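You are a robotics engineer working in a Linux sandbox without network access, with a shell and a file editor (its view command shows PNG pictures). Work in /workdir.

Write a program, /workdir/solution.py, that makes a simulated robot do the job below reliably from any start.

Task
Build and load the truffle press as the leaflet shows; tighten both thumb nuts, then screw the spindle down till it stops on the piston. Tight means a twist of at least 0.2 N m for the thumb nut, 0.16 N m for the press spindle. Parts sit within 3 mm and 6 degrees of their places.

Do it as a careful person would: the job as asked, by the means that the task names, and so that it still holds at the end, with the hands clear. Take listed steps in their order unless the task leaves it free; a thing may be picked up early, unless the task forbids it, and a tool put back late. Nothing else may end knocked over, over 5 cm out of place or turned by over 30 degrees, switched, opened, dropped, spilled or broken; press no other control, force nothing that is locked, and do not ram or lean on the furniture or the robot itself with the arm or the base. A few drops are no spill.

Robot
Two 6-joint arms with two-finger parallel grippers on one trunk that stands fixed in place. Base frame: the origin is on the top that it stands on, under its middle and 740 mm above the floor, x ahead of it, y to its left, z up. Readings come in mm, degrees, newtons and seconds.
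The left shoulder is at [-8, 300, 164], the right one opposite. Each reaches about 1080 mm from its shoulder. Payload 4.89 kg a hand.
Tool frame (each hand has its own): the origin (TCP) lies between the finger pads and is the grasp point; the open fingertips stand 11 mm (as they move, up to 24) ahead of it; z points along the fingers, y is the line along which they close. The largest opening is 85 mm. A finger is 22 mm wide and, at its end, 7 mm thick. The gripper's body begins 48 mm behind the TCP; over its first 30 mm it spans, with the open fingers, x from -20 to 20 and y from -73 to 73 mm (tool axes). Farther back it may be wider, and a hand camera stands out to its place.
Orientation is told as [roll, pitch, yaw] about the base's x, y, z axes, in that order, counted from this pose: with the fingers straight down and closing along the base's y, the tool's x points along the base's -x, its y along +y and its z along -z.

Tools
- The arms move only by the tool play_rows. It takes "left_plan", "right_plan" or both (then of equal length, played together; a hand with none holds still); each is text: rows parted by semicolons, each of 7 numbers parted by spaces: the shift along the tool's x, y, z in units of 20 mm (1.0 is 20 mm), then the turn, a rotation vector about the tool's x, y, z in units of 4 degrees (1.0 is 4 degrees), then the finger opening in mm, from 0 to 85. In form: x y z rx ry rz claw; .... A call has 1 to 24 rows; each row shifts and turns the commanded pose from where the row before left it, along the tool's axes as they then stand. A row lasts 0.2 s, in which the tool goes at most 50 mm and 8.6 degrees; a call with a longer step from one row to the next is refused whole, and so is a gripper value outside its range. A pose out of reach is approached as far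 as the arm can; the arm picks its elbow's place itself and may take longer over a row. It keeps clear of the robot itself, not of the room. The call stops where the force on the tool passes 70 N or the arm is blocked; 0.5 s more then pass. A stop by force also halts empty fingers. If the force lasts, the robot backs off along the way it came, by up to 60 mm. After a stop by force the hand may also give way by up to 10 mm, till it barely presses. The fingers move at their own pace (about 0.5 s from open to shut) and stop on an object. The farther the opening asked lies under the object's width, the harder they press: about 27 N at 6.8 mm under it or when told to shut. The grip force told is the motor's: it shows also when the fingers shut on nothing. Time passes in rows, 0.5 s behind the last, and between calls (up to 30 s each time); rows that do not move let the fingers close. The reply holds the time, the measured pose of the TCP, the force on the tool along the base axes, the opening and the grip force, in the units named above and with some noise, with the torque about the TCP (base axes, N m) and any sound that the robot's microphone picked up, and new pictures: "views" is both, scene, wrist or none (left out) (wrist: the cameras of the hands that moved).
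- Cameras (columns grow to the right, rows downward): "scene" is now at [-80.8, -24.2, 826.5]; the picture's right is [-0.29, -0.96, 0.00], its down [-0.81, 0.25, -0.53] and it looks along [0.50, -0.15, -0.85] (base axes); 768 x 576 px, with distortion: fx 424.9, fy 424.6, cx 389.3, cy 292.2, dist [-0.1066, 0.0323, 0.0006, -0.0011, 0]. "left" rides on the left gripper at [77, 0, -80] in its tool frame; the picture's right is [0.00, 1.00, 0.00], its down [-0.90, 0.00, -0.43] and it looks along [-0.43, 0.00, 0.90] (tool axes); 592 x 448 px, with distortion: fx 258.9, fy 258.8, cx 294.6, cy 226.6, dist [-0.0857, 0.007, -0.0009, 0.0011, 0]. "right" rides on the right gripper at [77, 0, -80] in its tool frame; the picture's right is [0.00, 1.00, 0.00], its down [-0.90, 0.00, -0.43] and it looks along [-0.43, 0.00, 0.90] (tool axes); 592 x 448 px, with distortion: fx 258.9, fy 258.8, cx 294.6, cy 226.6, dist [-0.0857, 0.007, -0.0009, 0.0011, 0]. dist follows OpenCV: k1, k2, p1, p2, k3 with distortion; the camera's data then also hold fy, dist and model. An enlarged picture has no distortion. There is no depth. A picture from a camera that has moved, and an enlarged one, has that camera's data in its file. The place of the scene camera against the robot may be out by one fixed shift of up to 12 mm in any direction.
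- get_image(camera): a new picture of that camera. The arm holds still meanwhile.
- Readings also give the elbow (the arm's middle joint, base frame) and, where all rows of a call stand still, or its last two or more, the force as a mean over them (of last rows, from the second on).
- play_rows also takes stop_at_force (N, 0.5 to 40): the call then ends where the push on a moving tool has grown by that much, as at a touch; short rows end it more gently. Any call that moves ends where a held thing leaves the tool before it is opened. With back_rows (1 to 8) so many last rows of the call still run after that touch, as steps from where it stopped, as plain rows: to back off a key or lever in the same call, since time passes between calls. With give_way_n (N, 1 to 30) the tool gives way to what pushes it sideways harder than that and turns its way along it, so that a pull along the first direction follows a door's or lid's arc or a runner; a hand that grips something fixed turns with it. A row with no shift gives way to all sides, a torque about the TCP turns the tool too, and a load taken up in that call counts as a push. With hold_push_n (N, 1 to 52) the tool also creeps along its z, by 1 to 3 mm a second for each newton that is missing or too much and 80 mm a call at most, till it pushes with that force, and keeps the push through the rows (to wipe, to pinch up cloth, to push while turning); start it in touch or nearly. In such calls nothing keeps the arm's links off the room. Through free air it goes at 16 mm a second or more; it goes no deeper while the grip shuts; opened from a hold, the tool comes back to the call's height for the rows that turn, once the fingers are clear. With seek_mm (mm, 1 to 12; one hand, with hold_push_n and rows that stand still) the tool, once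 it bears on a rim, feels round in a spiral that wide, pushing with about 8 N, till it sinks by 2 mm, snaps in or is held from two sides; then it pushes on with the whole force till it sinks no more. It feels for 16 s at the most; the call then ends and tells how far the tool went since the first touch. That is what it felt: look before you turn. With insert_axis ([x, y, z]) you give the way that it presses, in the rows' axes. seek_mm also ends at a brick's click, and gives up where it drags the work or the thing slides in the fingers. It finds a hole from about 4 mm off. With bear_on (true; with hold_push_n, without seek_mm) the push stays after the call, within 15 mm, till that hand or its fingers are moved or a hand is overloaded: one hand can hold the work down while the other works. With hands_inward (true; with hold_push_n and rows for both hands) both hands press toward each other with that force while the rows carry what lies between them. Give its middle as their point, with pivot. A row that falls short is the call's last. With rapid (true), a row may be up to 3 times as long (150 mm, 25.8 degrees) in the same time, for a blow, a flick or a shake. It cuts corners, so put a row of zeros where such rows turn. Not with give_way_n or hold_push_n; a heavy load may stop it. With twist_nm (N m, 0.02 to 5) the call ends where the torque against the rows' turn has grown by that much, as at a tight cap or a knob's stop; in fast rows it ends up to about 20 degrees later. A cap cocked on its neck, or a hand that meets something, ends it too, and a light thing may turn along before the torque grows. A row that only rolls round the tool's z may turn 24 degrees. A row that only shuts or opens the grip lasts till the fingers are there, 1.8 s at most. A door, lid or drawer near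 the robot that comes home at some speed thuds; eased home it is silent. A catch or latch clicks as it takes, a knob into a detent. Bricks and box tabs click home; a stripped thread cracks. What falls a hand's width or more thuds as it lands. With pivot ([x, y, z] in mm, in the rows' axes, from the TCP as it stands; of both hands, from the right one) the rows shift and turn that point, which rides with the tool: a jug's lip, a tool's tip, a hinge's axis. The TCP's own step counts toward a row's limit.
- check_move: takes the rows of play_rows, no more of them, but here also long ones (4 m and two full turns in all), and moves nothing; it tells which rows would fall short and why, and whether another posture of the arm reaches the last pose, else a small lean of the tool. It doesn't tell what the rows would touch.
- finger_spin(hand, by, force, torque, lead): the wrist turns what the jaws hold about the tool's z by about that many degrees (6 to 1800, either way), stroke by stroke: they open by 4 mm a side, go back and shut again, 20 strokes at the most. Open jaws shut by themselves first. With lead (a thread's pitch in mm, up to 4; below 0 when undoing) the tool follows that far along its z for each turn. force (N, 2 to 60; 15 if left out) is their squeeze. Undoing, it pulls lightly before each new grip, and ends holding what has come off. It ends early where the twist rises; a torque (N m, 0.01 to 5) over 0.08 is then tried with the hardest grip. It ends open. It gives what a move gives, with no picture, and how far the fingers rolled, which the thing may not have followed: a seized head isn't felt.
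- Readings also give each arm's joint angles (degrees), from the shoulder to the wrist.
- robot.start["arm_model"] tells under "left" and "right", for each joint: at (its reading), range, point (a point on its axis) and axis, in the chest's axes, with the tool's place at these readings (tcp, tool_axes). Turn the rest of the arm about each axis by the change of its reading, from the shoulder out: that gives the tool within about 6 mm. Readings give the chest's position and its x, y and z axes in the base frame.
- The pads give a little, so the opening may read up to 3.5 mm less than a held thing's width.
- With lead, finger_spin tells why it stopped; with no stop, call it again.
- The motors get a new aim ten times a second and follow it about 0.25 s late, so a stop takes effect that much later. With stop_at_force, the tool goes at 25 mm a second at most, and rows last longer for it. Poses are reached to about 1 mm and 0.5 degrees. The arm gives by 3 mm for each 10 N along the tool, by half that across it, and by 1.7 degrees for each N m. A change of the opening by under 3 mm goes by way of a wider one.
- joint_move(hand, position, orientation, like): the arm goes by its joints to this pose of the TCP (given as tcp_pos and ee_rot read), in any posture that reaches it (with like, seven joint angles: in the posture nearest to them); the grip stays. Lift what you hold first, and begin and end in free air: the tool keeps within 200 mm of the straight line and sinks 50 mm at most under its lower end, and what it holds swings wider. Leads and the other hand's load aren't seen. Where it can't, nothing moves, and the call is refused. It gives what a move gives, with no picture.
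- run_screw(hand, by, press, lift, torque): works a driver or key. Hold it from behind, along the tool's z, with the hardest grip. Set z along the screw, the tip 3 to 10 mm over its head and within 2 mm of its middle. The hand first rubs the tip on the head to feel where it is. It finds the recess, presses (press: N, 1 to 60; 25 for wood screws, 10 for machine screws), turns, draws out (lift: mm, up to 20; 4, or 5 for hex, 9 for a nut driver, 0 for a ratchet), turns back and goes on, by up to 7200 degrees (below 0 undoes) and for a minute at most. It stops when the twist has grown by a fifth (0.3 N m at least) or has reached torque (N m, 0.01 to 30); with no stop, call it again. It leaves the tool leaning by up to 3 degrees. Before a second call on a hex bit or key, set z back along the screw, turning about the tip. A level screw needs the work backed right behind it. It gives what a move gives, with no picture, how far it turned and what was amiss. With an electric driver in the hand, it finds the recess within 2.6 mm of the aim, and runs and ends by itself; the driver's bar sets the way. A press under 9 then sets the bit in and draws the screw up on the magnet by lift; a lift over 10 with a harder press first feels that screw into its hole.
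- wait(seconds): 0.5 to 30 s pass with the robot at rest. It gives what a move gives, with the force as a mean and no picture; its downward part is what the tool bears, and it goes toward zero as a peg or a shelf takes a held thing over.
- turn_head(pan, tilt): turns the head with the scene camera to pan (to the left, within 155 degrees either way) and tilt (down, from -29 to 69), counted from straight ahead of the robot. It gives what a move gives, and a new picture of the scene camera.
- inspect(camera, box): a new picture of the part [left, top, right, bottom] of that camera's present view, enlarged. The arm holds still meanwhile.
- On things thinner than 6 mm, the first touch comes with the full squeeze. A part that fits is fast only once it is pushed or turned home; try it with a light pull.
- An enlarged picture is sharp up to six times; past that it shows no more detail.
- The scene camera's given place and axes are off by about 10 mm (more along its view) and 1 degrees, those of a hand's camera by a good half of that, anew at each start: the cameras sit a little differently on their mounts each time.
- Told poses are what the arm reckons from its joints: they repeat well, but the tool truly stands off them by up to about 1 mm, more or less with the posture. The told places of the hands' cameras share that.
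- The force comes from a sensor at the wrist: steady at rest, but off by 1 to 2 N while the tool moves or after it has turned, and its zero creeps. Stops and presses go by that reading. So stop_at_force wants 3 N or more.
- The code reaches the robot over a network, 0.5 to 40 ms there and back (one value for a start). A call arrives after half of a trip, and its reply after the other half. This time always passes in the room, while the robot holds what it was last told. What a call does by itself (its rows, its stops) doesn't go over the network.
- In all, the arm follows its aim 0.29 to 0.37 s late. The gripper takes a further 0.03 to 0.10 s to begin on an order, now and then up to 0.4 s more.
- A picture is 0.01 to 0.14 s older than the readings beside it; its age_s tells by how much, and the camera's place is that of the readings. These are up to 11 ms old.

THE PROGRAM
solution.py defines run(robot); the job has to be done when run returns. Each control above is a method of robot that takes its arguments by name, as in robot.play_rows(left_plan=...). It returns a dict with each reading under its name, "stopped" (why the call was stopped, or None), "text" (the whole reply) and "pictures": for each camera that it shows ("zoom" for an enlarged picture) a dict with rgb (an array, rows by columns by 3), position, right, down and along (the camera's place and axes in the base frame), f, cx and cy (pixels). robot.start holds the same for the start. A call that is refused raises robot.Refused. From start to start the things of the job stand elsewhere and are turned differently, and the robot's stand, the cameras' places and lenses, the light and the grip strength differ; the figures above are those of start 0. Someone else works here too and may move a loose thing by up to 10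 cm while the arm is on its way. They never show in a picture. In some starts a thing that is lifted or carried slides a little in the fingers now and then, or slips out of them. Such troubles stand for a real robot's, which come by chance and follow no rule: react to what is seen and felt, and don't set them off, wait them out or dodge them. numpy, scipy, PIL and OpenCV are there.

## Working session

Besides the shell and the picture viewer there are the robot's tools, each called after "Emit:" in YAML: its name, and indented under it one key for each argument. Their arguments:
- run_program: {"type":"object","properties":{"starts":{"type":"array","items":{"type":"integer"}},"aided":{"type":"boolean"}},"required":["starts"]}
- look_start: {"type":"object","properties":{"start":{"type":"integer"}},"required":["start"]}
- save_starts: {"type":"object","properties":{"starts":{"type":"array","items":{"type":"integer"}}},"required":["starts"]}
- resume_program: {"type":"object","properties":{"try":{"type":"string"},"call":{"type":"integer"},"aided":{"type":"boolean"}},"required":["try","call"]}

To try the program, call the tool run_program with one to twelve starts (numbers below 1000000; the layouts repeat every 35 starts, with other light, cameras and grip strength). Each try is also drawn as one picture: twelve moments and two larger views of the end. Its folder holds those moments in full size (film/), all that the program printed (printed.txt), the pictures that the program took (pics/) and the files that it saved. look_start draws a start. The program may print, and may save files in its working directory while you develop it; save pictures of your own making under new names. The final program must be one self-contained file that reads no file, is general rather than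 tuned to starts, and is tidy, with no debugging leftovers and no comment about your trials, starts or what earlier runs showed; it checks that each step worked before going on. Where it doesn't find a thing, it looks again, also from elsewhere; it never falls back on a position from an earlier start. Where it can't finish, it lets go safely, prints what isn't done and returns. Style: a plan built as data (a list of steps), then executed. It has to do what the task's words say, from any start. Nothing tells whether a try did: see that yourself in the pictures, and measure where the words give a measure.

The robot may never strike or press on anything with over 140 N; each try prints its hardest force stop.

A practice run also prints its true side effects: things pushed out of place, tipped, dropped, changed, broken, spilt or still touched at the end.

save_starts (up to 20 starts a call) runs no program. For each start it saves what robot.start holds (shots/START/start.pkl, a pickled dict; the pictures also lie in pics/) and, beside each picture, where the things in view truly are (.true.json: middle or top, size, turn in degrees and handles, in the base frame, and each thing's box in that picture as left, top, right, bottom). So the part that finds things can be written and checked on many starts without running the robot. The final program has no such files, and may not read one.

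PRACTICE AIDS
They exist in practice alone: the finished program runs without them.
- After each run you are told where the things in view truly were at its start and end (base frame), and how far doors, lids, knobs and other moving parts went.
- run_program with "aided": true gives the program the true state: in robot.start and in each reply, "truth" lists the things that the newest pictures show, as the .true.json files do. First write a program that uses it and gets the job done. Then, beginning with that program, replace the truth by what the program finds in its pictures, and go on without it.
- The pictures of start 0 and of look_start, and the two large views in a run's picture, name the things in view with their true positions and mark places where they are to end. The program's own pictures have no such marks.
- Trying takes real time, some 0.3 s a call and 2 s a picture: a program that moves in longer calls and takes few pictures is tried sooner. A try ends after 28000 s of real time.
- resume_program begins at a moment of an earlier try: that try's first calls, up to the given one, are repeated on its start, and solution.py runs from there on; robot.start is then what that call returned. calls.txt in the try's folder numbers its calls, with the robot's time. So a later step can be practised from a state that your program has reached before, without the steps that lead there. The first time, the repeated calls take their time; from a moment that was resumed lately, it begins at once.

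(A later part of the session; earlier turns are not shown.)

View /workdir/runs/001_start0/pics/001_zoom.png

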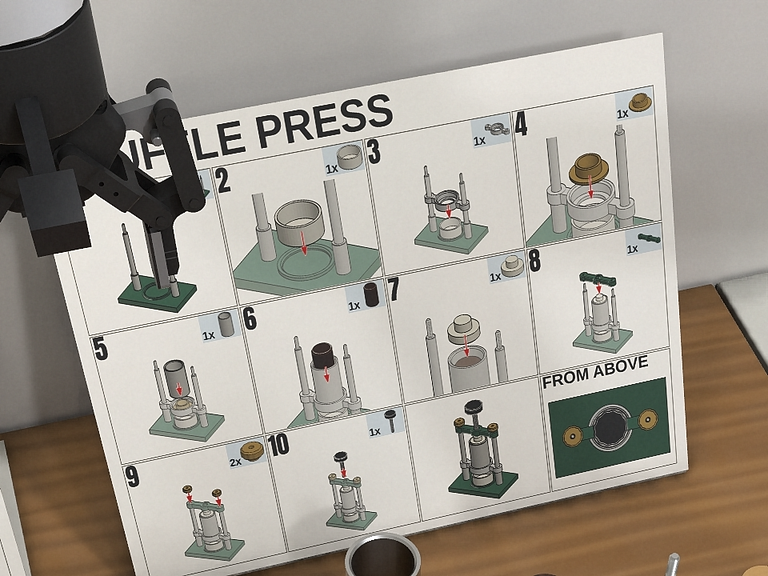

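View /workdir/runs/001_start0/pics/003_zoom.png

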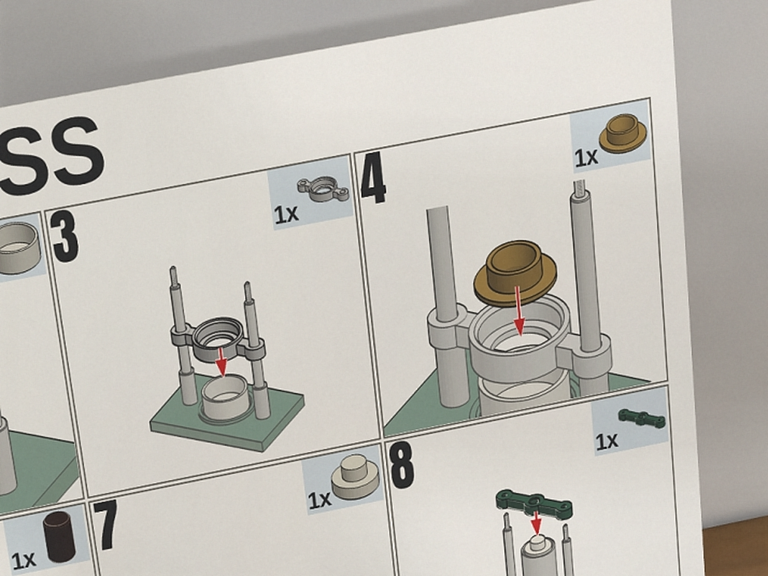

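View /workdir/runs/001_start0/pics/004_zoom.png

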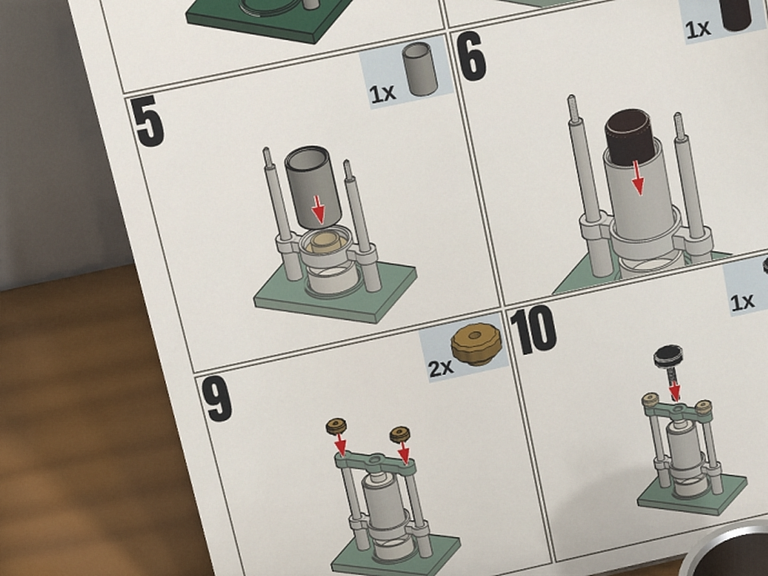

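View /workdir/runs/001_start0/pics/005_zoom.png

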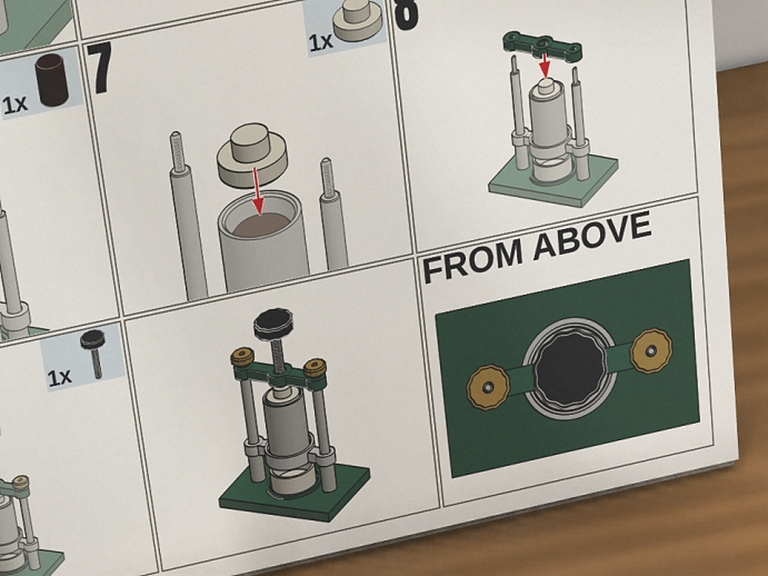

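View /workdir/runs/001_start0/pics/006_zoom.png

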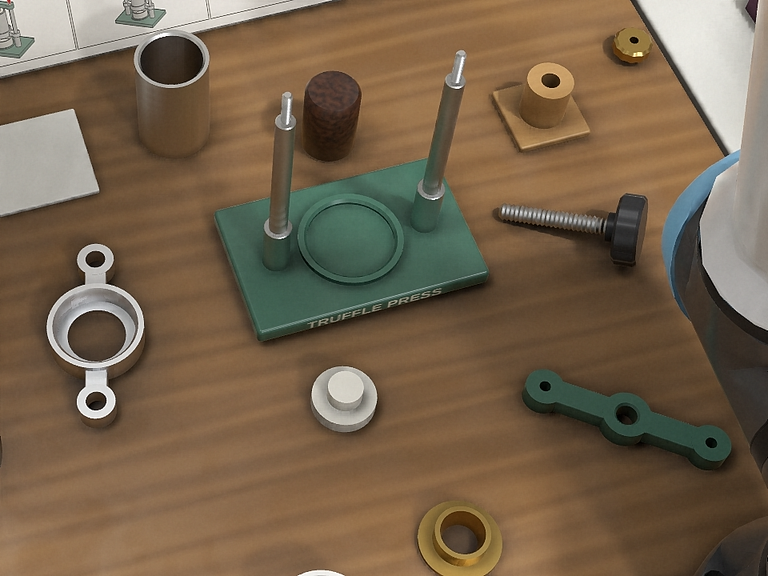

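View /workdir/runs/001_start0/pics/007_zoom.png

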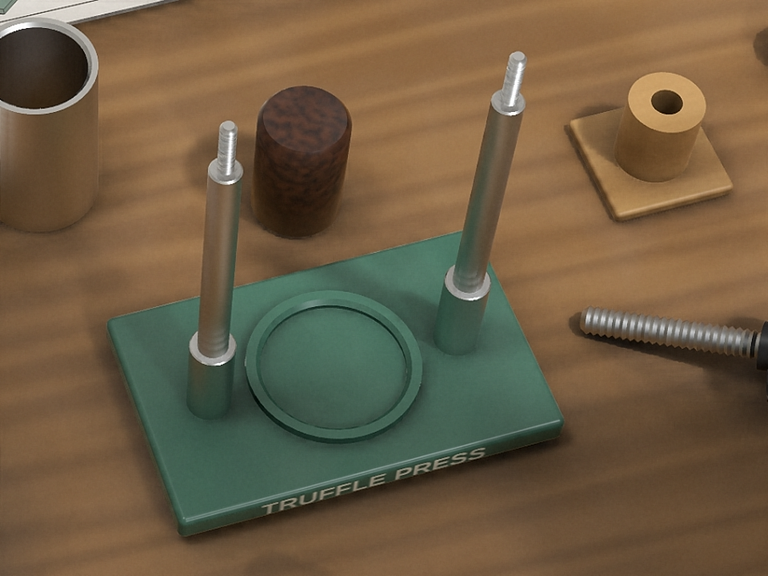

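```bash
cd /workdir; cat > /tmp/ls.py <<'EOF'
import json, pickle, glob, sys
import numpy as np
for s in sorted(int(x.split('/')[1]) for x in glob.glob('shots/*')):
    st = pickle.load(open(f'shots/{s}/start.pkl','rb'))
    things = {}
    for c in ['scene','left','right']:
        for t in json.load(open(f'shots/{s}/pics/000_{c}.true.json'))['things']:
            things[(t['name'], tuple(t['centre']))] = t
    print('START', s, 'L', st['left_tcp_pos'], st['left_ee_rot'], 'R', st['right_tcp_pos'], st['right_ee_rot'], 'head', st['head pan, tilt'], 'chest', st['chest position'], 'cam', st['pictures']['scene']['position'])
    print('   ', '; '.join(f"{t['name']} {[int(v) for v in t['centre']]} y{t['yaw']:.0f}" + (f" t{t['tilt']}" if t['tilt'] else '') for t in things.values()))
EOF
python3 /tmp/ls.py
```

```text
START 0 L [560.7, -18.6, 316.0] [0.0, 0.0, 0.0] R [169.0, -808.7, 268.2] [0.0, 0.0, 0.0] head [-17.0, 58.3] chest [-0.1, -0.0, 163.9] cam [-80.8 -24.2 826.5]
    press frame [390, -255, 95] y-90; catch cup [151, -152, 13] y70; die holder [375, -77, 9] y-14; brass die [179, -250, 8] y-42; press barrel [522, -171, 40] y106; chilled paste roll [482, -272, 29] y-120; press piston [285, -214, 12] y-15; press crossbar [222, -376, 7] y51; thumb nut [494, -511, 8] y49; thumb nut [335, -498, 8] y156; press spindle [362, -401, 16] y-33 t77; fountain auger [450, 35, 88] y-90; auger holder [450, 35, 30] y-90; small white board [523, -70, 2] y-90; leaflet [698, -223, 133] y-90; fountain tower [428, 135, 70] y-90
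START 1 L [474.9, -9.8, 257.3] [0.0, 0.0, 0.0] R [271.5, -389.5, 331.3] [0.0, 0.0, 0.1] head [-29.9, 62.6] chest [-0.1, -0.1, 164.0] cam [-94.  -38.  820.5]
    press frame [201, -433, 95] y96; catch cup [413, -276, 13] y47; die holder [364, -140, 9] y-4; brass die [211, -11, 8] y-167; press barrel [289, -263, 40] y148; chilled paste roll [580, 8, 29] y-66; press piston [372, -358, 12] y-75; press crossbar [497, -225, 7] y91; thumb nut [311, -378, 8] y-43; thumb nut [169, -112, 8] y-87; press spindle [171, -270, 16] y-150 t77; fountain auger [450, 35, 88] y-90; auger holder [450, 35, 30] y-90; fountain tower [428, 135, 70] y-90; small white board [523, -70, 2] y-90; medium fountain tier [325, 45, 15] y-90
START 2 L [561.3, -17.4, 318.1] [0.0, 0.0, 0.1] R [307.6, -779.9, 288.5] [-0.1, -0.1, 0.0] head [-40.6, 58.5] chest [-0.3, 0.2, 164.0] cam [-97.3 -53.8 826.2]
    press frame [399, -246, 95] y77; catch cup [226, -293, 13] y-63; die holder [394, -106, 9] y1; brass die [277, -59, 8] y-133; press barrel [528, -173, 40] y-88; chilled paste roll [553, -30, 32] y50 t12; press piston [549, -326, 12] y-72; press crossbar [322, -416, 7] y109; thumb nut [408, -492, 8] y45; thumb nut [205, -468, 8] y77; press spindle [548, -488, 16] y-86 t77; fountain auger [450, 35, 88] y-90; gift box lid [430, -735, 30] y-90; auger holder [450, 35, 30] y-90; small white board [522, -71, 2] y-98; fountain tower [428, 135, 70] y-90
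START 3 L [384.9, -51.1, 303.5] [0.0, 0.0, 0.0] R [208.2, -917.7, 266.1] [0.0, 0.0, 0.0] head [-57.4, 61.5] chest [-0.0, 0.1, 163.9] cam [-118.   -65.6  822. ]
    press frame [493, -510, 95] y10; catch cup [337, -621, 13] y98; die holder [385, -265, 9] y1; brass die [254, -351, 8] y-90; press barrel [536, -361, 40] y131; chilled paste roll [330, -350, 29] y-107; press piston [122, -638, 12] y97; press crossbar [225, -465, 7] y-5; thumb nut [255, -414, 8] y-171; thumb nut [128, -543, 8] y150; press spindle [327, -471, 16] y108 t77; fountain auger [450, -165, 88] y-90; fountain tower [428, -65, 70] y-90; fountain base [353, 70, 41] y-90; auger holder [450, -165, 30] y-90; medium fountain tier [325, -155, 15] y-90
START 4 L [556.2, -68.8, 308.7] [0.1, 0.1, 0.0] R [522.6, -585.4, 361.3] [-0.1, 0.0, 0.1] head [-39.0, 57.8] chest [0.1, -0.0, 164.0] cam [-95.  -52.6 827.3]
    press frame [390, -255, 95] y-90; catch cup [235, -204, 13] y-156; die holder [380, -91, 9] y10; brass die [224, -65, 8] y106; press barrel [495, -346, 40] y-49; chilled paste roll [610, -11, 29] y-107; press piston [495, -232, 12] y-102; press crossbar [409, -493, 7] y-4; thumb nut [399, -434, 8] y101; thumb nut [345, -367, 8] y104; press spindle [279, -417, 16] y164 t77; fountain auger [450, 35, 88] y-90; small white board [523, -70, 2] y-90; auger holder [450, 35, 30] y-90; leaflet [697, -267, 133] y-89; fountain tower [428, 135, 70] y-90
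START 5 L [385.7, -53.4, 296.6] [-0.1, -0.2, 0.1] R [310.2, -782.5, 287.2] [0.0, 0.1, 0.0] head [-28.3, 55.7] chest [0.1, 0.0, 163.9] cam [-83.8 -41.1 830.3]
    press frame [475, -293, 95] y-5; catch cup [201, -238, 13] y-29; die holder [352, -67, 9] y-17; brass die [165, -89, 8] y-26; press barrel [320, -176, 40] y134; chilled paste roll [532, 56, 29] y27; press piston [543, -474, 12] y97; press crossbar [378, -494, 7] y114; thumb nut [267, -336, 8] y35; thumb nut [193, -333, 8] y-64; press spindle [467, -462, 16] y-81 t77; fountain auger [450, 35, 88] y-90; gift box lid [430, -735, 30] y-90; auger holder [450, 35, 30] y-90; medium fountain tier [325, 45, 15] y-90; fountain tower [428, 135, 70] y-90
START 6 L [474.3, -7.6, 266.1] [0.0, 0.0, 0.0] R [316.5, -789.2, 278.7] [0.0, 0.0, 0.0] head [-22.1, 52.1] chest [0.1, -0.1, 164.1] cam [-75.1 -34.5 836. ]
    press frame [390, -255, 95] y-90; catch cup [159, -265, 13] y92; die holder [371, -92, 9] y37; brass die [250, -45, 8] y-180; press barrel [510, -176, 40] y82; chilled paste roll [527, -338, 29] y-27; press piston [544, -478, 12] y-100; press crossbar [393, -443, 7] y95; thumb nut [283, -349, 8] y-53; thumb nut [273, -290, 8] y71; press spindle [246, -488, 16] y11 t77; fountain auger [450, 35, 88] y-90; auger holder [450, 35, 30] y-90; fountain tower [428, 135, 70] y-90; small white board [523, -70, 2] y-90; gift box lid [430, -735, 30] y-90
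START 7 L [468.2, -81.6, 362.1] [0.0, 0.0, 0.1] R [445.9, -477.6, 263.9] [0.0, 0.0, 0.0] head [-19.7, 61.0] chest [-0.0, 0.1, 164.1] cam [-86.  -26.6 822.6]
    press frame [380, -243, 95] y85; catch cup [260, -381, 13] y128; die holder [391, -61, 9] y17; brass die [236, -93, 8] y-11; press barrel [639, 30, 40] y101; chilled paste roll [246, -293, 29] y-55; press piston [100, -226, 12] y28; press crossbar [524, -148, 7] y73; thumb nut [476, -246, 8] y9; thumb nut [504, -300, 8] y-131; press spindle [395, -401, 16] y-139 t77; spindle holder [460, -375, 20] y-90; gift box lid [430, -685, 30] y-90; short card divider [558, -640, 15] y-90; fountain auger [450, 85, 88] y-90; short card divider [591, -640, 15] y-90
START 8 L [474.3, -18.5, 269.8] [0.0, 0.0, 0.0] R [424.2, -460.4, 296.6] [0.0, 0.1, 0.1] head [-26.7, 59.4] chest [0.1, -0.0, 164.0] cam [-87.5 -36.6 824.9]
    press frame [390, -255, 95] y-90; catch cup [160, -229, 13] y117; die holder [362, -85, 9] y-3; brass die [163, -130, 8] y152; press barrel [295, -189, 40] y-101; chilled paste roll [518, -11, 31] y-23 t8; press piston [273, -263, 12] y-114; press crossbar [502, -206, 7] y93; thumb nut [357, -390, 8] y130; thumb nut [234, -438, 8] y-145; press spindle [550, -446, 16] y25 t77; fountain auger [450, 35, 88] y-90; auger holder [450, 35, 30] y-90; fountain tower [428, 135, 70] y-90; small white board [527, -64, 2] y-88; spindle holder [460, -425, 20] y-90
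START 9 L [559.0, -46.0, 316.2] [0.0, 0.0, 0.0] R [523.9, -612.7, 348.1] [0.0, 0.0, 0.0] head [-23.2, 63.7] chest [-0.1, 0.2, 164.0] cam [-91.7 -29.3 819. ]
    press frame [340, -255, 95] y-90; catch cup [160, -155, 13] y-154; die holder [339, -94, 9] y9; brass die [121, -20, 8] y-30; press barrel [497, -187, 40] y-86; chilled paste roll [476, -70, 33] y93; press piston [466, -276, 12] y133; press crossbar [152, -293, 7] y116; thumb nut [391, -487, 8] y4; press spindle [389, -398, 16] y-85 t77; fountain auger [400, 35, 88] y-90; leaflet [650, -215, 133] y-90; small white board [474, -58, 2] y-98; short card divider [508, -690, 15] y-90; short card divider [541, -690, 15] y-90; auger holder [400, 35, 30] y-90
START 10 L [559.9, -41.2, 324.2] [-0.1, -0.1, 0.1] R [207.9, -913.6, 313.9] [0.0, 0.0, 0.0] head [-56.6, 54.4] chest [0.0, 0.1, 164.1] cam [-111.3  -73.9  832.4]
    press frame [496, -496, 95] y-176; catch cup [331, -476, 13] y-23; die holder [315, -265, 9] y179; brass die [421, -356, 8] y-55; press barrel [322, -353, 40] y-98; chilled paste roll [526, -291, 33] y-92; press piston [178, -651, 12] y55; press crossbar [347, -658, 7] y-31; thumb nut [216, -423, 8] y-79; thumb nut [231, -474, 8] y-106; press spindle [503, -638, 23] y-124 t78; fountain auger [450, -165, 88] y-90; leaflet [689, 70, 133] y-90; fountain tower [428, -65, 70] y-90; auger holder [450, -165, 30] y-90; gift box lid [430, -935, 30] y-90
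START 11 L [474.0, -24.2, 252.3] [0.0, 0.0, 0.1] R [475.5, -565.3, 350.5] [0.1, -0.1, -0.4] head [-27.6, 58.0] chest [-0.2, -0.1, 164.1] cam [-84.7 -39.3 824.4]
    press frame [390, -205, 95] y-90; catch cup [306, -340, 13] y8; die holder [395, -17, 9] y1; brass die [279, -10, 8] y-90; press barrel [512, -165, 40] y126; chilled paste roll [522, -30, 33] y-112; press piston [137, -87, 12] y-159; press crossbar [234, -139, 7] y-49; thumb nut [219, -293, 8] y-143; thumb nut [292, -452, 8] y178; press spindle [507, -276, 16] y-36 t77; fountain auger [450, 85, 88] y-90; auger holder [450, 85, 30] y-90; small white board [523, -65, 2] y-99; leaflet [687, -129, 133] y-91; fountain tower [428, 185, 70] y-90
START 12 L [465.5, -93.0, 286.6] [0.0, 0.0, 0.0] R [206.9, -923.9, 311.1] [0.0, 0.0, 0.0] head [-37.1, 58.5] chest [0.1, 0.1, 163.9] cam [-94.2 -49.8 826.2]
    press frame [390, -455, 95] y-90; catch cup [237, -423, 13] y0; die holder [156, -246, 9] y-108; brass die [250, -526, 8] y99; press barrel [366, -289, 40] y-22; chilled paste roll [550, -326, 33] y-65; press piston [141, -665, 12] y-133; press crossbar [259, -640, 7] y73; thumb nut [337, -575, 8] y150; thumb nut [549, -598, 8] y9; press spindle [503, -468, 16] y160 t77; fountain auger [450, -165, 88] y-90; fountain tower [428, -65, 70] y-90; auger holder [450, -165, 30] y-90; medium fountain tier [325, -155, 15] y-90; fountain base [353, 70, 41] y-90
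START 13 L [474.4, -25.5, 265.8] [0.0, 0.0, 0.0] R [290.5, -766.0, 296.1] [0.0, 0.0, 0.0] head [-24.8, 58.9] chest [0.1, -0.0, 164.0] cam [-85.6 -34.4 825.7]
    press frame [350, -285, 95] y-171; catch cup [494, 57, 13] y90; die holder [263, -101, 9] y-43; brass die [52, -103, 8] y-14; press barrel [496, -168, 40] y-71; chilled paste roll [505, -94, 33] y16; press piston [289, -407, 12] y-54; press crossbar [183, -256, 7] y-90; thumb nut [482, -274, 8] y74; thumb nut [152, -368, 8] y-164; press spindle [257, -510, 16] y53 t77; fountain auger [400, 35, 88] y-90; auger holder [400, 35, 30] y-90; small white board [473, -70, 2] y-90; gift box lid [380, -735, 30] y-90; fountain tower [378, 135, 70] y-90
START 14 L [560.9, -22.1, 318.5] [0.1, 0.0, 0.0] R [462.0, -581.2, 353.1] [-0.1, 0.0, 0.1] head [-21.4, 63.5] chest [0.1, -0.0, 164.2] cam [-90.4 -27.3 819.5]
    press frame [390, -255, 95] y-90; catch cup [159, -242, 13] y-170; die holder [362, -99, 9] y-18; brass die [93, -59, 8] y-171; press barrel [517, -250, 40] y72; chilled paste roll [548, -124, 33] y77; press piston [179, -60, 12] y-58; press crossbar [330, -448, 7] y-103; thumb nut [227, -281, 8] y-125; thumb nut [400, -400, 8] y-176; press spindle [224, -398, 16] y-121 t77; fountain auger [450, 35, 88] y-90; auger holder [450, 35, 30] y-90; small white board [515, -107, 2] y-78; fountain tower [428, 135, 70] y-90; gift box lid [430, -735, 30] y-90
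START 15 L [473.8, -37.2, 281.9] [-0.2, 0.0, 0.1] R [171.0, -811.5, 265.9] [0.0, 0.0, 0.0] head [-29.0, 58.3] chest [0.1, -0.1, 164.0] cam [-87.6 -40.1 826.5]
    press frame [368, -342, 95] y-178; catch cup [215, -199, 13] y-107; die holder [376, -134, 9] y93; brass die [171, -376, 8] y-2; press barrel [484, -204, 40] y-96; chilled paste roll [354, -236, 29] y-7; press piston [116, -205, 12] y154; press crossbar [397, -548, 7] y-177; thumb nut [185, -444, 8] y57; thumb nut [207, -280, 8] y-148; press spindle [509, -369, 22] y-96 t88; fountain auger [400, -15, 88] y-90; auger holder [400, -15, 30] y-90; fountain tower [378, 85, 70] y-90; small white board [473, -120, 2] y-90; gift box lid [380, -785, 30] y-90
START 16 L [388.0, -13.5, 348.9] [0.0, 0.0, 0.0] R [467.2, -613.8, 320.2] [-0.1, -0.1, 0.1] head [-19.9, 62.7] chest [-0.0, 0.1, 164.0] cam [-88.6 -25.8 820.4]
    press frame [390, -205, 95] y-90; catch cup [92, -134, 13] y-131; die holder [394, -26, 9] y-180; brass die [522, -120, 8] y31; press barrel [525, -209, 40] y-27; chilled paste roll [551, 88, 29] y115; press piston [548, -361, 12] y68; press crossbar [386, -407, 7] y84; thumb nut [254, -85, 8] y59; thumb nut [200, -323, 8] y-141; press spindle [295, -276, 16] y-121 t77; fountain auger [450, 85, 88] y-90; gift box lid [430, -685, 30] y-90; short card divider [558, -640, 15] y-90; short card divider [591, -640, 15] y-90; short card divider [624, -640, 15] y-90
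START 17 L [559.4, -42.6, 320.0] [0.0, -0.1, 0.0] R [305.3, -777.0, 261.6] [0.0, 0.0, 0.1] head [-25.8, 61.7] chest [0.0, 0.1, 164.1] cam [-90.2 -33.8 821.8]
    press frame [368, -449, 95] y-90; catch cup [503, -207, 13] y141; die holder [166, -38, 9] y35; brass die [197, -151, 8] y138; press barrel [416, -192, 40] y-100; chilled paste roll [380, -103, 33] y14; press piston [184, -342, 12] y19; press crossbar [243, -468, 7] y-67; thumb nut [543, -491, 8] y-112; thumb nut [312, -279, 8] y-150; press spindle [517, -397, 16] y62 t77; gift box lid [430, -735, 30] y-90; fountain auger [450, 35, 88] y-90; auger holder [450, 35, 30] y-90; leaflet [694, -255, 133] y-90; fountain tower [428, 135, 70] y-90
START 18 L [471.9, -48.9, 259.4] [0.0, 0.0, 0.0] R [502.6, -600.4, 264.3] [0.0, 0.0, 0.0] head [-28.1, 63.6] chest [-0.1, 0.1, 163.9] cam [-94.3 -35.  819.2]
    press frame [514, -210, 95] y-77; catch cup [245, -277, 13] y23; die holder [379, -92, 9] y89; brass die [174, -171, 8] y80; press barrel [524, 65, 40] y15; chilled paste roll [371, -212, 29] y178; press crossbar [356, -478, 7] y48; thumb nut [313, -145, 8] y-21; thumb nut [284, -196, 8] y-3; press spindle [523, -486, 16] y154 t77; fountain auger [450, 35, 88] y-90; auger holder [450, 35, 30] y-90; small white board [523, -70, 2] y-90; short card divider [558, -690, 15] y-90; short card divider [591, -690, 15] y-90; gift box lid [430, -735, 30] y-90
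START 19 L [474.4, -19.3, 273.7] [0.0, 0.0, 0.0] R [207.7, -915.3, 253.9] [0.0, 0.0, 0.0] head [-48.9, 54.1] chest [0.0, 0.0, 164.1] cam [-101.6  -67.   832.8]
    press frame [425, -500, 95] y2; catch cup [209, -389, 13] y-155; die holder [244, -302, 9] y4; brass die [178, -504, 8] y-59; press barrel [409, -250, 40] y97; chilled paste roll [296, -378, 29] y66; press piston [122, -689, 12] y17; press crossbar [343, -637, 7] y-78; thumb nut [307, -471, 8] y94; thumb nut [560, -544, 8] y-59; press spindle [444, -669, 16] y-80 t77; fountain tower [428, -65, 70] y-90; fountain auger [450, -165, 88] y-90; fountain base [353, 70, 41] y-90; auger holder [450, -165, 30] y-90; leaflet [689, 70, 133] y-90
```

```bash
cd /workdir; python3 - <<'EOF'
from PIL import Image
for k in range(2):
    W=Image.new('RGB',(768*2,576*2))
    for i in range(4):
        W.paste(Image.open(f'shots/{1+k*4+i}/pics/000_scene.png'),((i%2)*768,(i//2)*576))
    W.save(f'/tmp/m{k}.png')
EOF
```

```text
(no output)
```

View /tmp/m0.png

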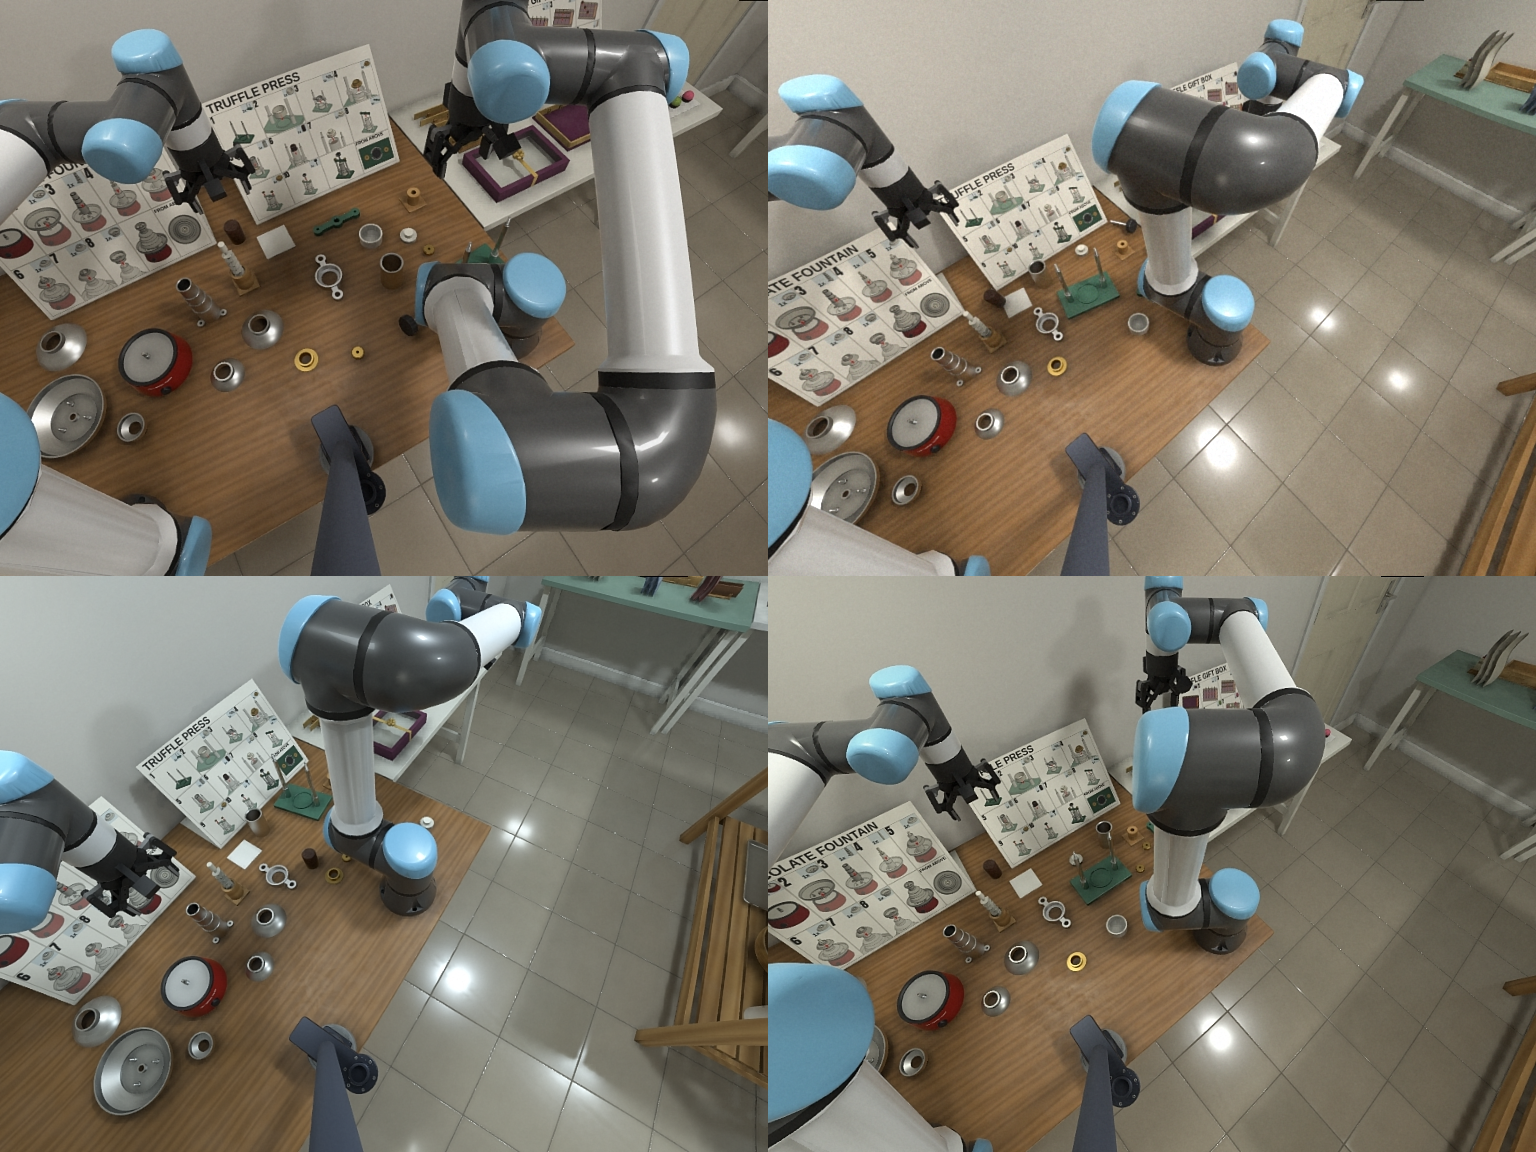

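View /tmp/m1.png

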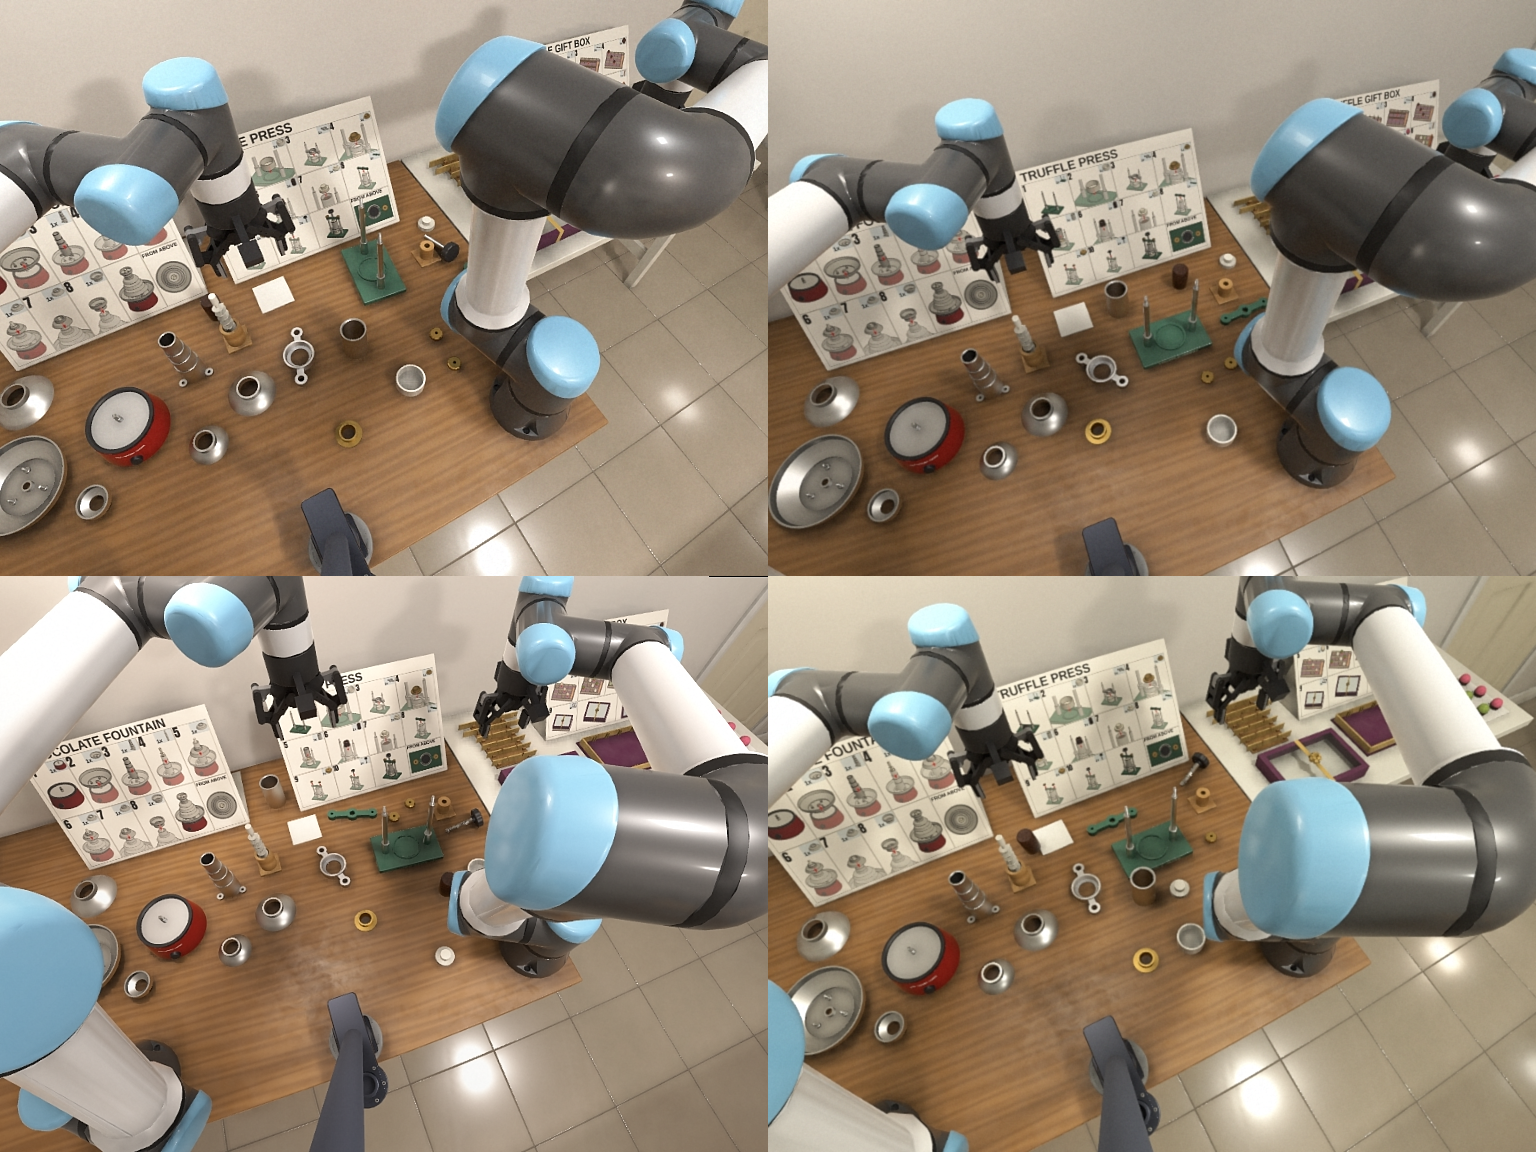

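```bash
cd /workdir; python3 - <<'EOF'
import pickle, numpy as np
np.set_printoptions(precision=6, suppress=True)
for s in [0,1,2,3]:
    st=pickle.load(open(f'shots/{s}/start.pkl','rb'))
    print(s, list(st.keys()) if s==0 else '')
    for c,p in st['pictures'].items():
        print(c,{k:(v if k!='rgb' else (v.shape,v.dtype)) for k,v in p.items()})
    print(st['arm_model']['right'])
EOF
cat runs/001_start0/pics/001_zoom.json; which gcc g++ cc; python3 -c "import numba" ; python3 -c "import matplotlib"; python3 -c "import torch"; python3 -c "import sklearn"; python3 -c "import mujoco"
```

```text
0 ['stopped', 'text', 'time', 'left_tcp_pos', 'left_ee_rot', 'left_contact_force', 'left_moment', 'left_opening', 'left_grip_force', 'left_joint angles', 'left_elbow', 'right_tcp_pos', 'right_ee_rot', 'right_contact_force', 'right_moment', 'right_opening', 'right_grip_force', 'right_joint angles', 'right_elbow', 'chest position', 'chest axes', 'head pan, tilt', 'pictures', 'arm_model']
scene {'position': array([-80.8, -24.2, 826.5]), 'right': array([-0.2921, -0.9564,  0.    ]), 'down': array([-0.8135,  0.2485, -0.5257]), 'along': array([ 0.5028, -0.1536, -0.8506]), 'f': 424.9, 'cx': 389.3, 'cy': 292.2, 'fy': 424.6, 'dist': array([-0.1066,  0.0323,  0.0006, -0.0011,  0.    ]), 'model': 'radial', 'age_s': 0.047, 'rgb': ((576, 768, 3), dtype('uint8'))}
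right {'position': array([  91.9, -808.4,  347.1]), 'right': array([-0.0002,  1.    , -0.0017]), 'down': array([0.9022, 0.0009, 0.4315]), 'along': array([ 0.4315, -0.0015, -0.9022]), 'f': 258.9, 'cx': 294.6, 'cy': 226.6, 'fy': 258.8, 'dist': array([-0.0857,  0.007 , -0.0009,  0.0011,  0.    ]), 'model': 'radial', 'age_s': 0.016, 'rgb': ((448, 592, 3), dtype('uint8'))}
left {'position': array([484.6, -19.2, 396.3]), 'right': array([-0.0007,  1.    , -0.0008]), 'down': array([0.9023, 0.001 , 0.4312]), 'along': array([ 0.4312, -0.0004, -0.9023]), 'f': 258.9, 'cx': 294.6, 'cy': 226.6, 'fy': 258.8, 'dist': array([-0.0857,  0.007 , -0.0009,  0.0011,  0.    ]), 'model': 'radial', 'age_s': 0.037, 'rgb': ((448, 592, 3), dtype('uint8'))}
{'at': [-93.75, -14.4, 0.0, 114.02, 99.65, 90.01, -93.76], 'range': [[-170.0, 170.0], [-95.0, 112.0], [0.0, 0.0], [2.0, 164.0], [-66.0, 273.0], [-170.0, 170.0], [-175.0, 175.0]], 'point': [[60.0, -420.0, 0.0], [197.7, -429.0, 0.0], [197.7, -429.0, 0.0], [73.9, -315.0, 411.7], [48.6, -700.7, 346.2], [175.3, -709.0, 346.2], [168.8, -808.8, 246.2]], 'axis': [[0.0, 0.0, 1.0], [0.9979, -0.0654, 0.0], [0.0, 0.0, 0.0], [0.9979, -0.0654, 0.0], [-0.9979, 0.0654, 0.0], [0.0654, 0.9979, -0.0005], [-0.0001, -0.0005, -1.0]], 'slides': [False, False, False, False, False, False, False], 'tcp': [168.8, -808.9, 104.2], 'tool_axes': [[-1.0, -0.0001, 0.0001], [-0.0001, 1.0, -0.0005], [-0.0001, -0.0005, -1.0]]}
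1 
scene {'position': array([-94. , -38. , 820.5]), 'right': array([-0.4976, -0.8674,  0.    ]), 'down': array([-0.77  ,  0.4418, -0.4603]), 'along': array([ 0.3993, -0.2291, -0.8878]), 'f': 409.0, 'cx': 389.3, 'cy': 292.2, 'fy': 408.7, 'dist': array([-0.1066,  0.0323,  0.0006, -0.0011,  0.    ]), 'model': 'radial', 'age_s': 0.033, 'rgb': ((576, 768, 3), dtype('uint8'))}
right {'position': array([ 194. , -389.9,  410.2]), 'right': array([-0.0009,  1.    ,  0.0014]), 'down': array([0.9025, 0.0002, 0.4307]), 'along': array([ 0.4307,  0.0016, -0.9026]), 'f': 258.9, 'cx': 294.6, 'cy': 226.6, 'fy': 258.8, 'dist': array([-0.0857,  0.007 , -0.0009,  0.0011,  0.    ]), 'model': 'radial', 'age_s': 0.025, 'rgb': ((448, 592, 3), dtype('uint8'))}
left {'position': array([397.8,  -9. , 337.8]), 'right': array([-0.0003,  1.    ,  0.0014]), 'down': array([ 0.9025, -0.0003,  0.4306]), 'along': array([ 0.4306,  0.0013, -0.9025]), 'f': 258.9, 'cx': 294.6, 'cy': 226.6, 'fy': 258.8, 'dist': array([-0.0857,  0.007 , -0.0009,  0.0011,  0.    ]), 'model': 'radial', 'age_s': 0.037, 'rgb': ((448, 592, 3), dtype('uint8'))}
{'at': [-30.72, -46.49, 0.0, 119.18, 72.68, 90.0, -30.77], 'range': [[-170.0, 170.0], [-95.0, 112.0], [0.0, 0.0], [2.0, 164.0], [-66.0, 273.0], [-170.0, 170.0], [-175.0, 175.0]], 'point': [[60.0, -420.0, 0.0], [130.5, -301.4, 0.0], [130.5, -301.4, 0.0], [-201.4, -256.5, 292.6], [120.3, -447.7, 409.3], [185.2, -338.5, 409.3], [271.2, -389.6, 309.3]], 'axis': [[0.0, 0.0, 1.0], [0.5109, 0.8597, 0.0], [0.0, 0.0, 0.0], [0.5109, 0.8597, 0.0], [-0.5109, -0.8597, 0.0], [-0.8597, 0.5109, 0.0002], [-0.0001, 0.0002, -1.0]], 'slides': [False, False, False, False, False, False, False], 'tcp': [271.1, -389.6, 167.2], 'tool_axes': [[-1.0, -0.0008, 0.0001], [-0.0008, 1.0, 0.0002], [-0.0001, 0.0002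, -1.0]]}
2 
scene {'position': array([-97.3, -53.8, 826.2]), 'right': array([-0.6503, -0.7596,  0.    ]), 'down': array([-0.6477,  0.5545, -0.5225]), 'along': array([ 0.3969, -0.3398, -0.8527]), 'f': 323.2, 'cx': 389.3, 'cy': 292.2, 'fy': 323.0, 'dist': array([-0.1066,  0.0323,  0.0006, -0.0011,  0.    ]), 'model': 'radial', 'age_s': 0.042, 'rgb': ((576, 768, 3), dtype('uint8'))}
right {'position': array([ 230.4, -780. ,  367.9]), 'right': array([ 0.0001,  1.    , -0.002 ]), 'down': array([0.9023, 0.0007, 0.4312]), 'along': array([ 0.4312, -0.0019, -0.9023]), 'f': 258.9, 'cx': 294.6, 'cy': 226.6, 'fy': 258.8, 'dist': array([-0.0857,  0.007 , -0.0009,  0.0011,  0.    ]), 'model': 'radial', 'age_s': 0.022, 'rgb': ((448, 592, 3), dtype('uint8'))}
left {'position': array([483.6, -17.8, 398.4]), 'right': array([-0.0022,  1.    ,  0.0001]), 'down': array([0.9025, 0.0018, 0.4306]), 'along': array([ 0.4306,  0.001 , -0.9025]), 'f': 258.9, 'cx': 294.6, 'cy': 226.6, 'fy': 258.8, 'dist': array([-0.0857,  0.007 , -0.0009,  0.0011,  0.    ]), 'model': 'radial', 'age_s': 0.034, 'rgb': ((448, 592, 3), dtype('uint8'))}
{'at': [-73.41, -9.95, 0.0, 107.61, 97.78, 89.98, -73.4], 'range': [[-170.0, 170.0], [-95.0, 112.0], [0.0, 0.0], [2.0, 164.0], [-66.0, 273.0], [-170.0, 170.0], [-175.0, 175.0]], 'point': [[60.0, -420.0, 0.0], [192.3, -380.6, 0.0], [192.3, -380.6, 0.0], [45.7, -347.6, 418.6], [156.7, -720.0, 366.4], [278.4, -683.7, 366.4], [307.0, -779.7, 266.6]], 'axis': [[0.0, 0.0, 1.0], [0.9584, 0.2855, 0.0], [0.0, 0.0, 0.0], [0.9584, 0.2855, 0.0], [-0.9584, -0.2855, 0.0], [-0.2855, 0.9584, -0.002], [0.001, -0.0018, -1.0]], 'slides': [False, False, False, False, False, False, False], 'tcp': [307.2, -780.0, 124.5], 'tool_axes': [[-1.0, 0.0002, -0.001], [0.0002, 1.0, -0.0018], [0.001, -0.0018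, -1.0]]}
3 
scene {'position': array([-118. ,  -65.6,  822. ]), 'right': array([-0.842 , -0.5395,  0.    ]), 'down': array([-0.4742,  0.7401, -0.4768]), 'along': array([ 0.2572, -0.4014, -0.879 ]), 'f': 341.2, 'cx': 389.3, 'cy': 292.2, 'fy': 341.0, 'dist': array([-0.1066,  0.0323,  0.0006, -0.0011,  0.    ]), 'model': 'radial', 'age_s': 0.093, 'rgb': ((576, 768, 3), dtype('uint8'))}
right {'position': array([ 131.4, -918. ,  345.5]), 'right': array([-0.0004,  1.    ,  0.0015]), 'down': array([ 0.9024, -0.0004,  0.4308]), 'along': array([ 0.4308,  0.0015, -0.9024]), 'f': 258.9, 'cx': 294.6, 'cy': 226.6, 'fy': 258.8, 'dist': array([-0.0857,  0.007 , -0.0009,  0.0011,  0.    ]), 'model': 'radial', 'age_s': 0.089, 'rgb': ((448, 592, 3), dtype('uint8'))}
left {'position': array([307.5, -51.4, 383.7]), 'right': array([-0.0008,  1.    ,  0.0024]), 'down': array([ 0.9029, -0.0003,  0.4299]), 'along': array([ 0.4299,  0.0025, -0.9029]), 'f': 258.9, 'cx': 294.6, 'cy': 226.6, 'fy': 258.8, 'dist': array([-0.0857,  0.007 , -0.0009,  0.0011,  0.    ]), 'model': 'radial', 'age_s': 0.103, 'rgb': ((448, 592, 3), dtype('uint8'))}
{'at': [-88.43, 2.4, 0.0, 99.45, 101.9, 89.95, -88.43], 'range': [[-170.0, 170.0], [-95.0, 112.0], [0.0, 0.0], [2.0, 164.0], [-66.0, 273.0], [-170.0, 170.0], [-175.0, 175.0]], 'point': [[60.0, -420.0, 0.0], [197.9, -416.2, 0.0], [197.9, -416.2, 0.0], [67.5, -437.6, 424.7], [78.0, -821.1, 344.1], [204.9, -817.7, 344.1], [207.7, -917.7, 244.2]], 'axis': [[0.0, 0.0, 1.0], [0.9996, 0.0273, 0.0], [0.0, 0.0, 0.0], [0.9996, 0.0273, 0.0], [-0.9996, -0.0273, 0.0], [-0.0273, 0.9996, -0.0007], [0.0008, -0.0007, -1.0]], 'slides': [False, False, False, False, False, False, False], 'tcp': [207.9, -917.8, 102.1], 'tool_axes': [[-1.0, 0.0001, -0.0008], [0.0001, 1.0, -0.0007], [0.0008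, -0.0007, -1.0]]}
{"position": [-80.8, -24.2, 826.5], "right": [-0.2921, -0.9564, 0.0], "down": [-0.8135, 0.2485, -0.5257], "along": [0.5028, -0.1536, -0.8506], "f": 1463.2, "cx": 416.7, "cy": 756.0, "age_s": 0.021}which: no gcc in (/usr/local/sbin:/usr/local/bin:/usr/sbin:/usr/bin:/sbin:/bin)
which: no g++ in (/usr/local/sbin:/usr/local/bin:/usr/sbin:/usr/bin:/sbin:/bin)
which: no cc in (/usr/local/sbin:/usr/local/bin:/usr/sbin:/usr/bin:/sbin:/bin)
Traceback (most recent call last):
  File "<string>", line 1, in <module>
    import numba
ModuleNotFoundError: No module named 'numba'
Traceback (most recent call last):
  File "<string>", line 1, in <module>
    import matplotlib
ModuleNotFoundError: No module named 'matplotlib'
Traceback (most recent call last):
  File "<string>", line 1, in <module>
    import torch
ModuleNotFoundError: No module named 'torch'
Traceback (most recent call last):
  File "<string>", line 1, in <module>
    import sklearn
ModuleNotFoundError: No module named 'sklearn'
```

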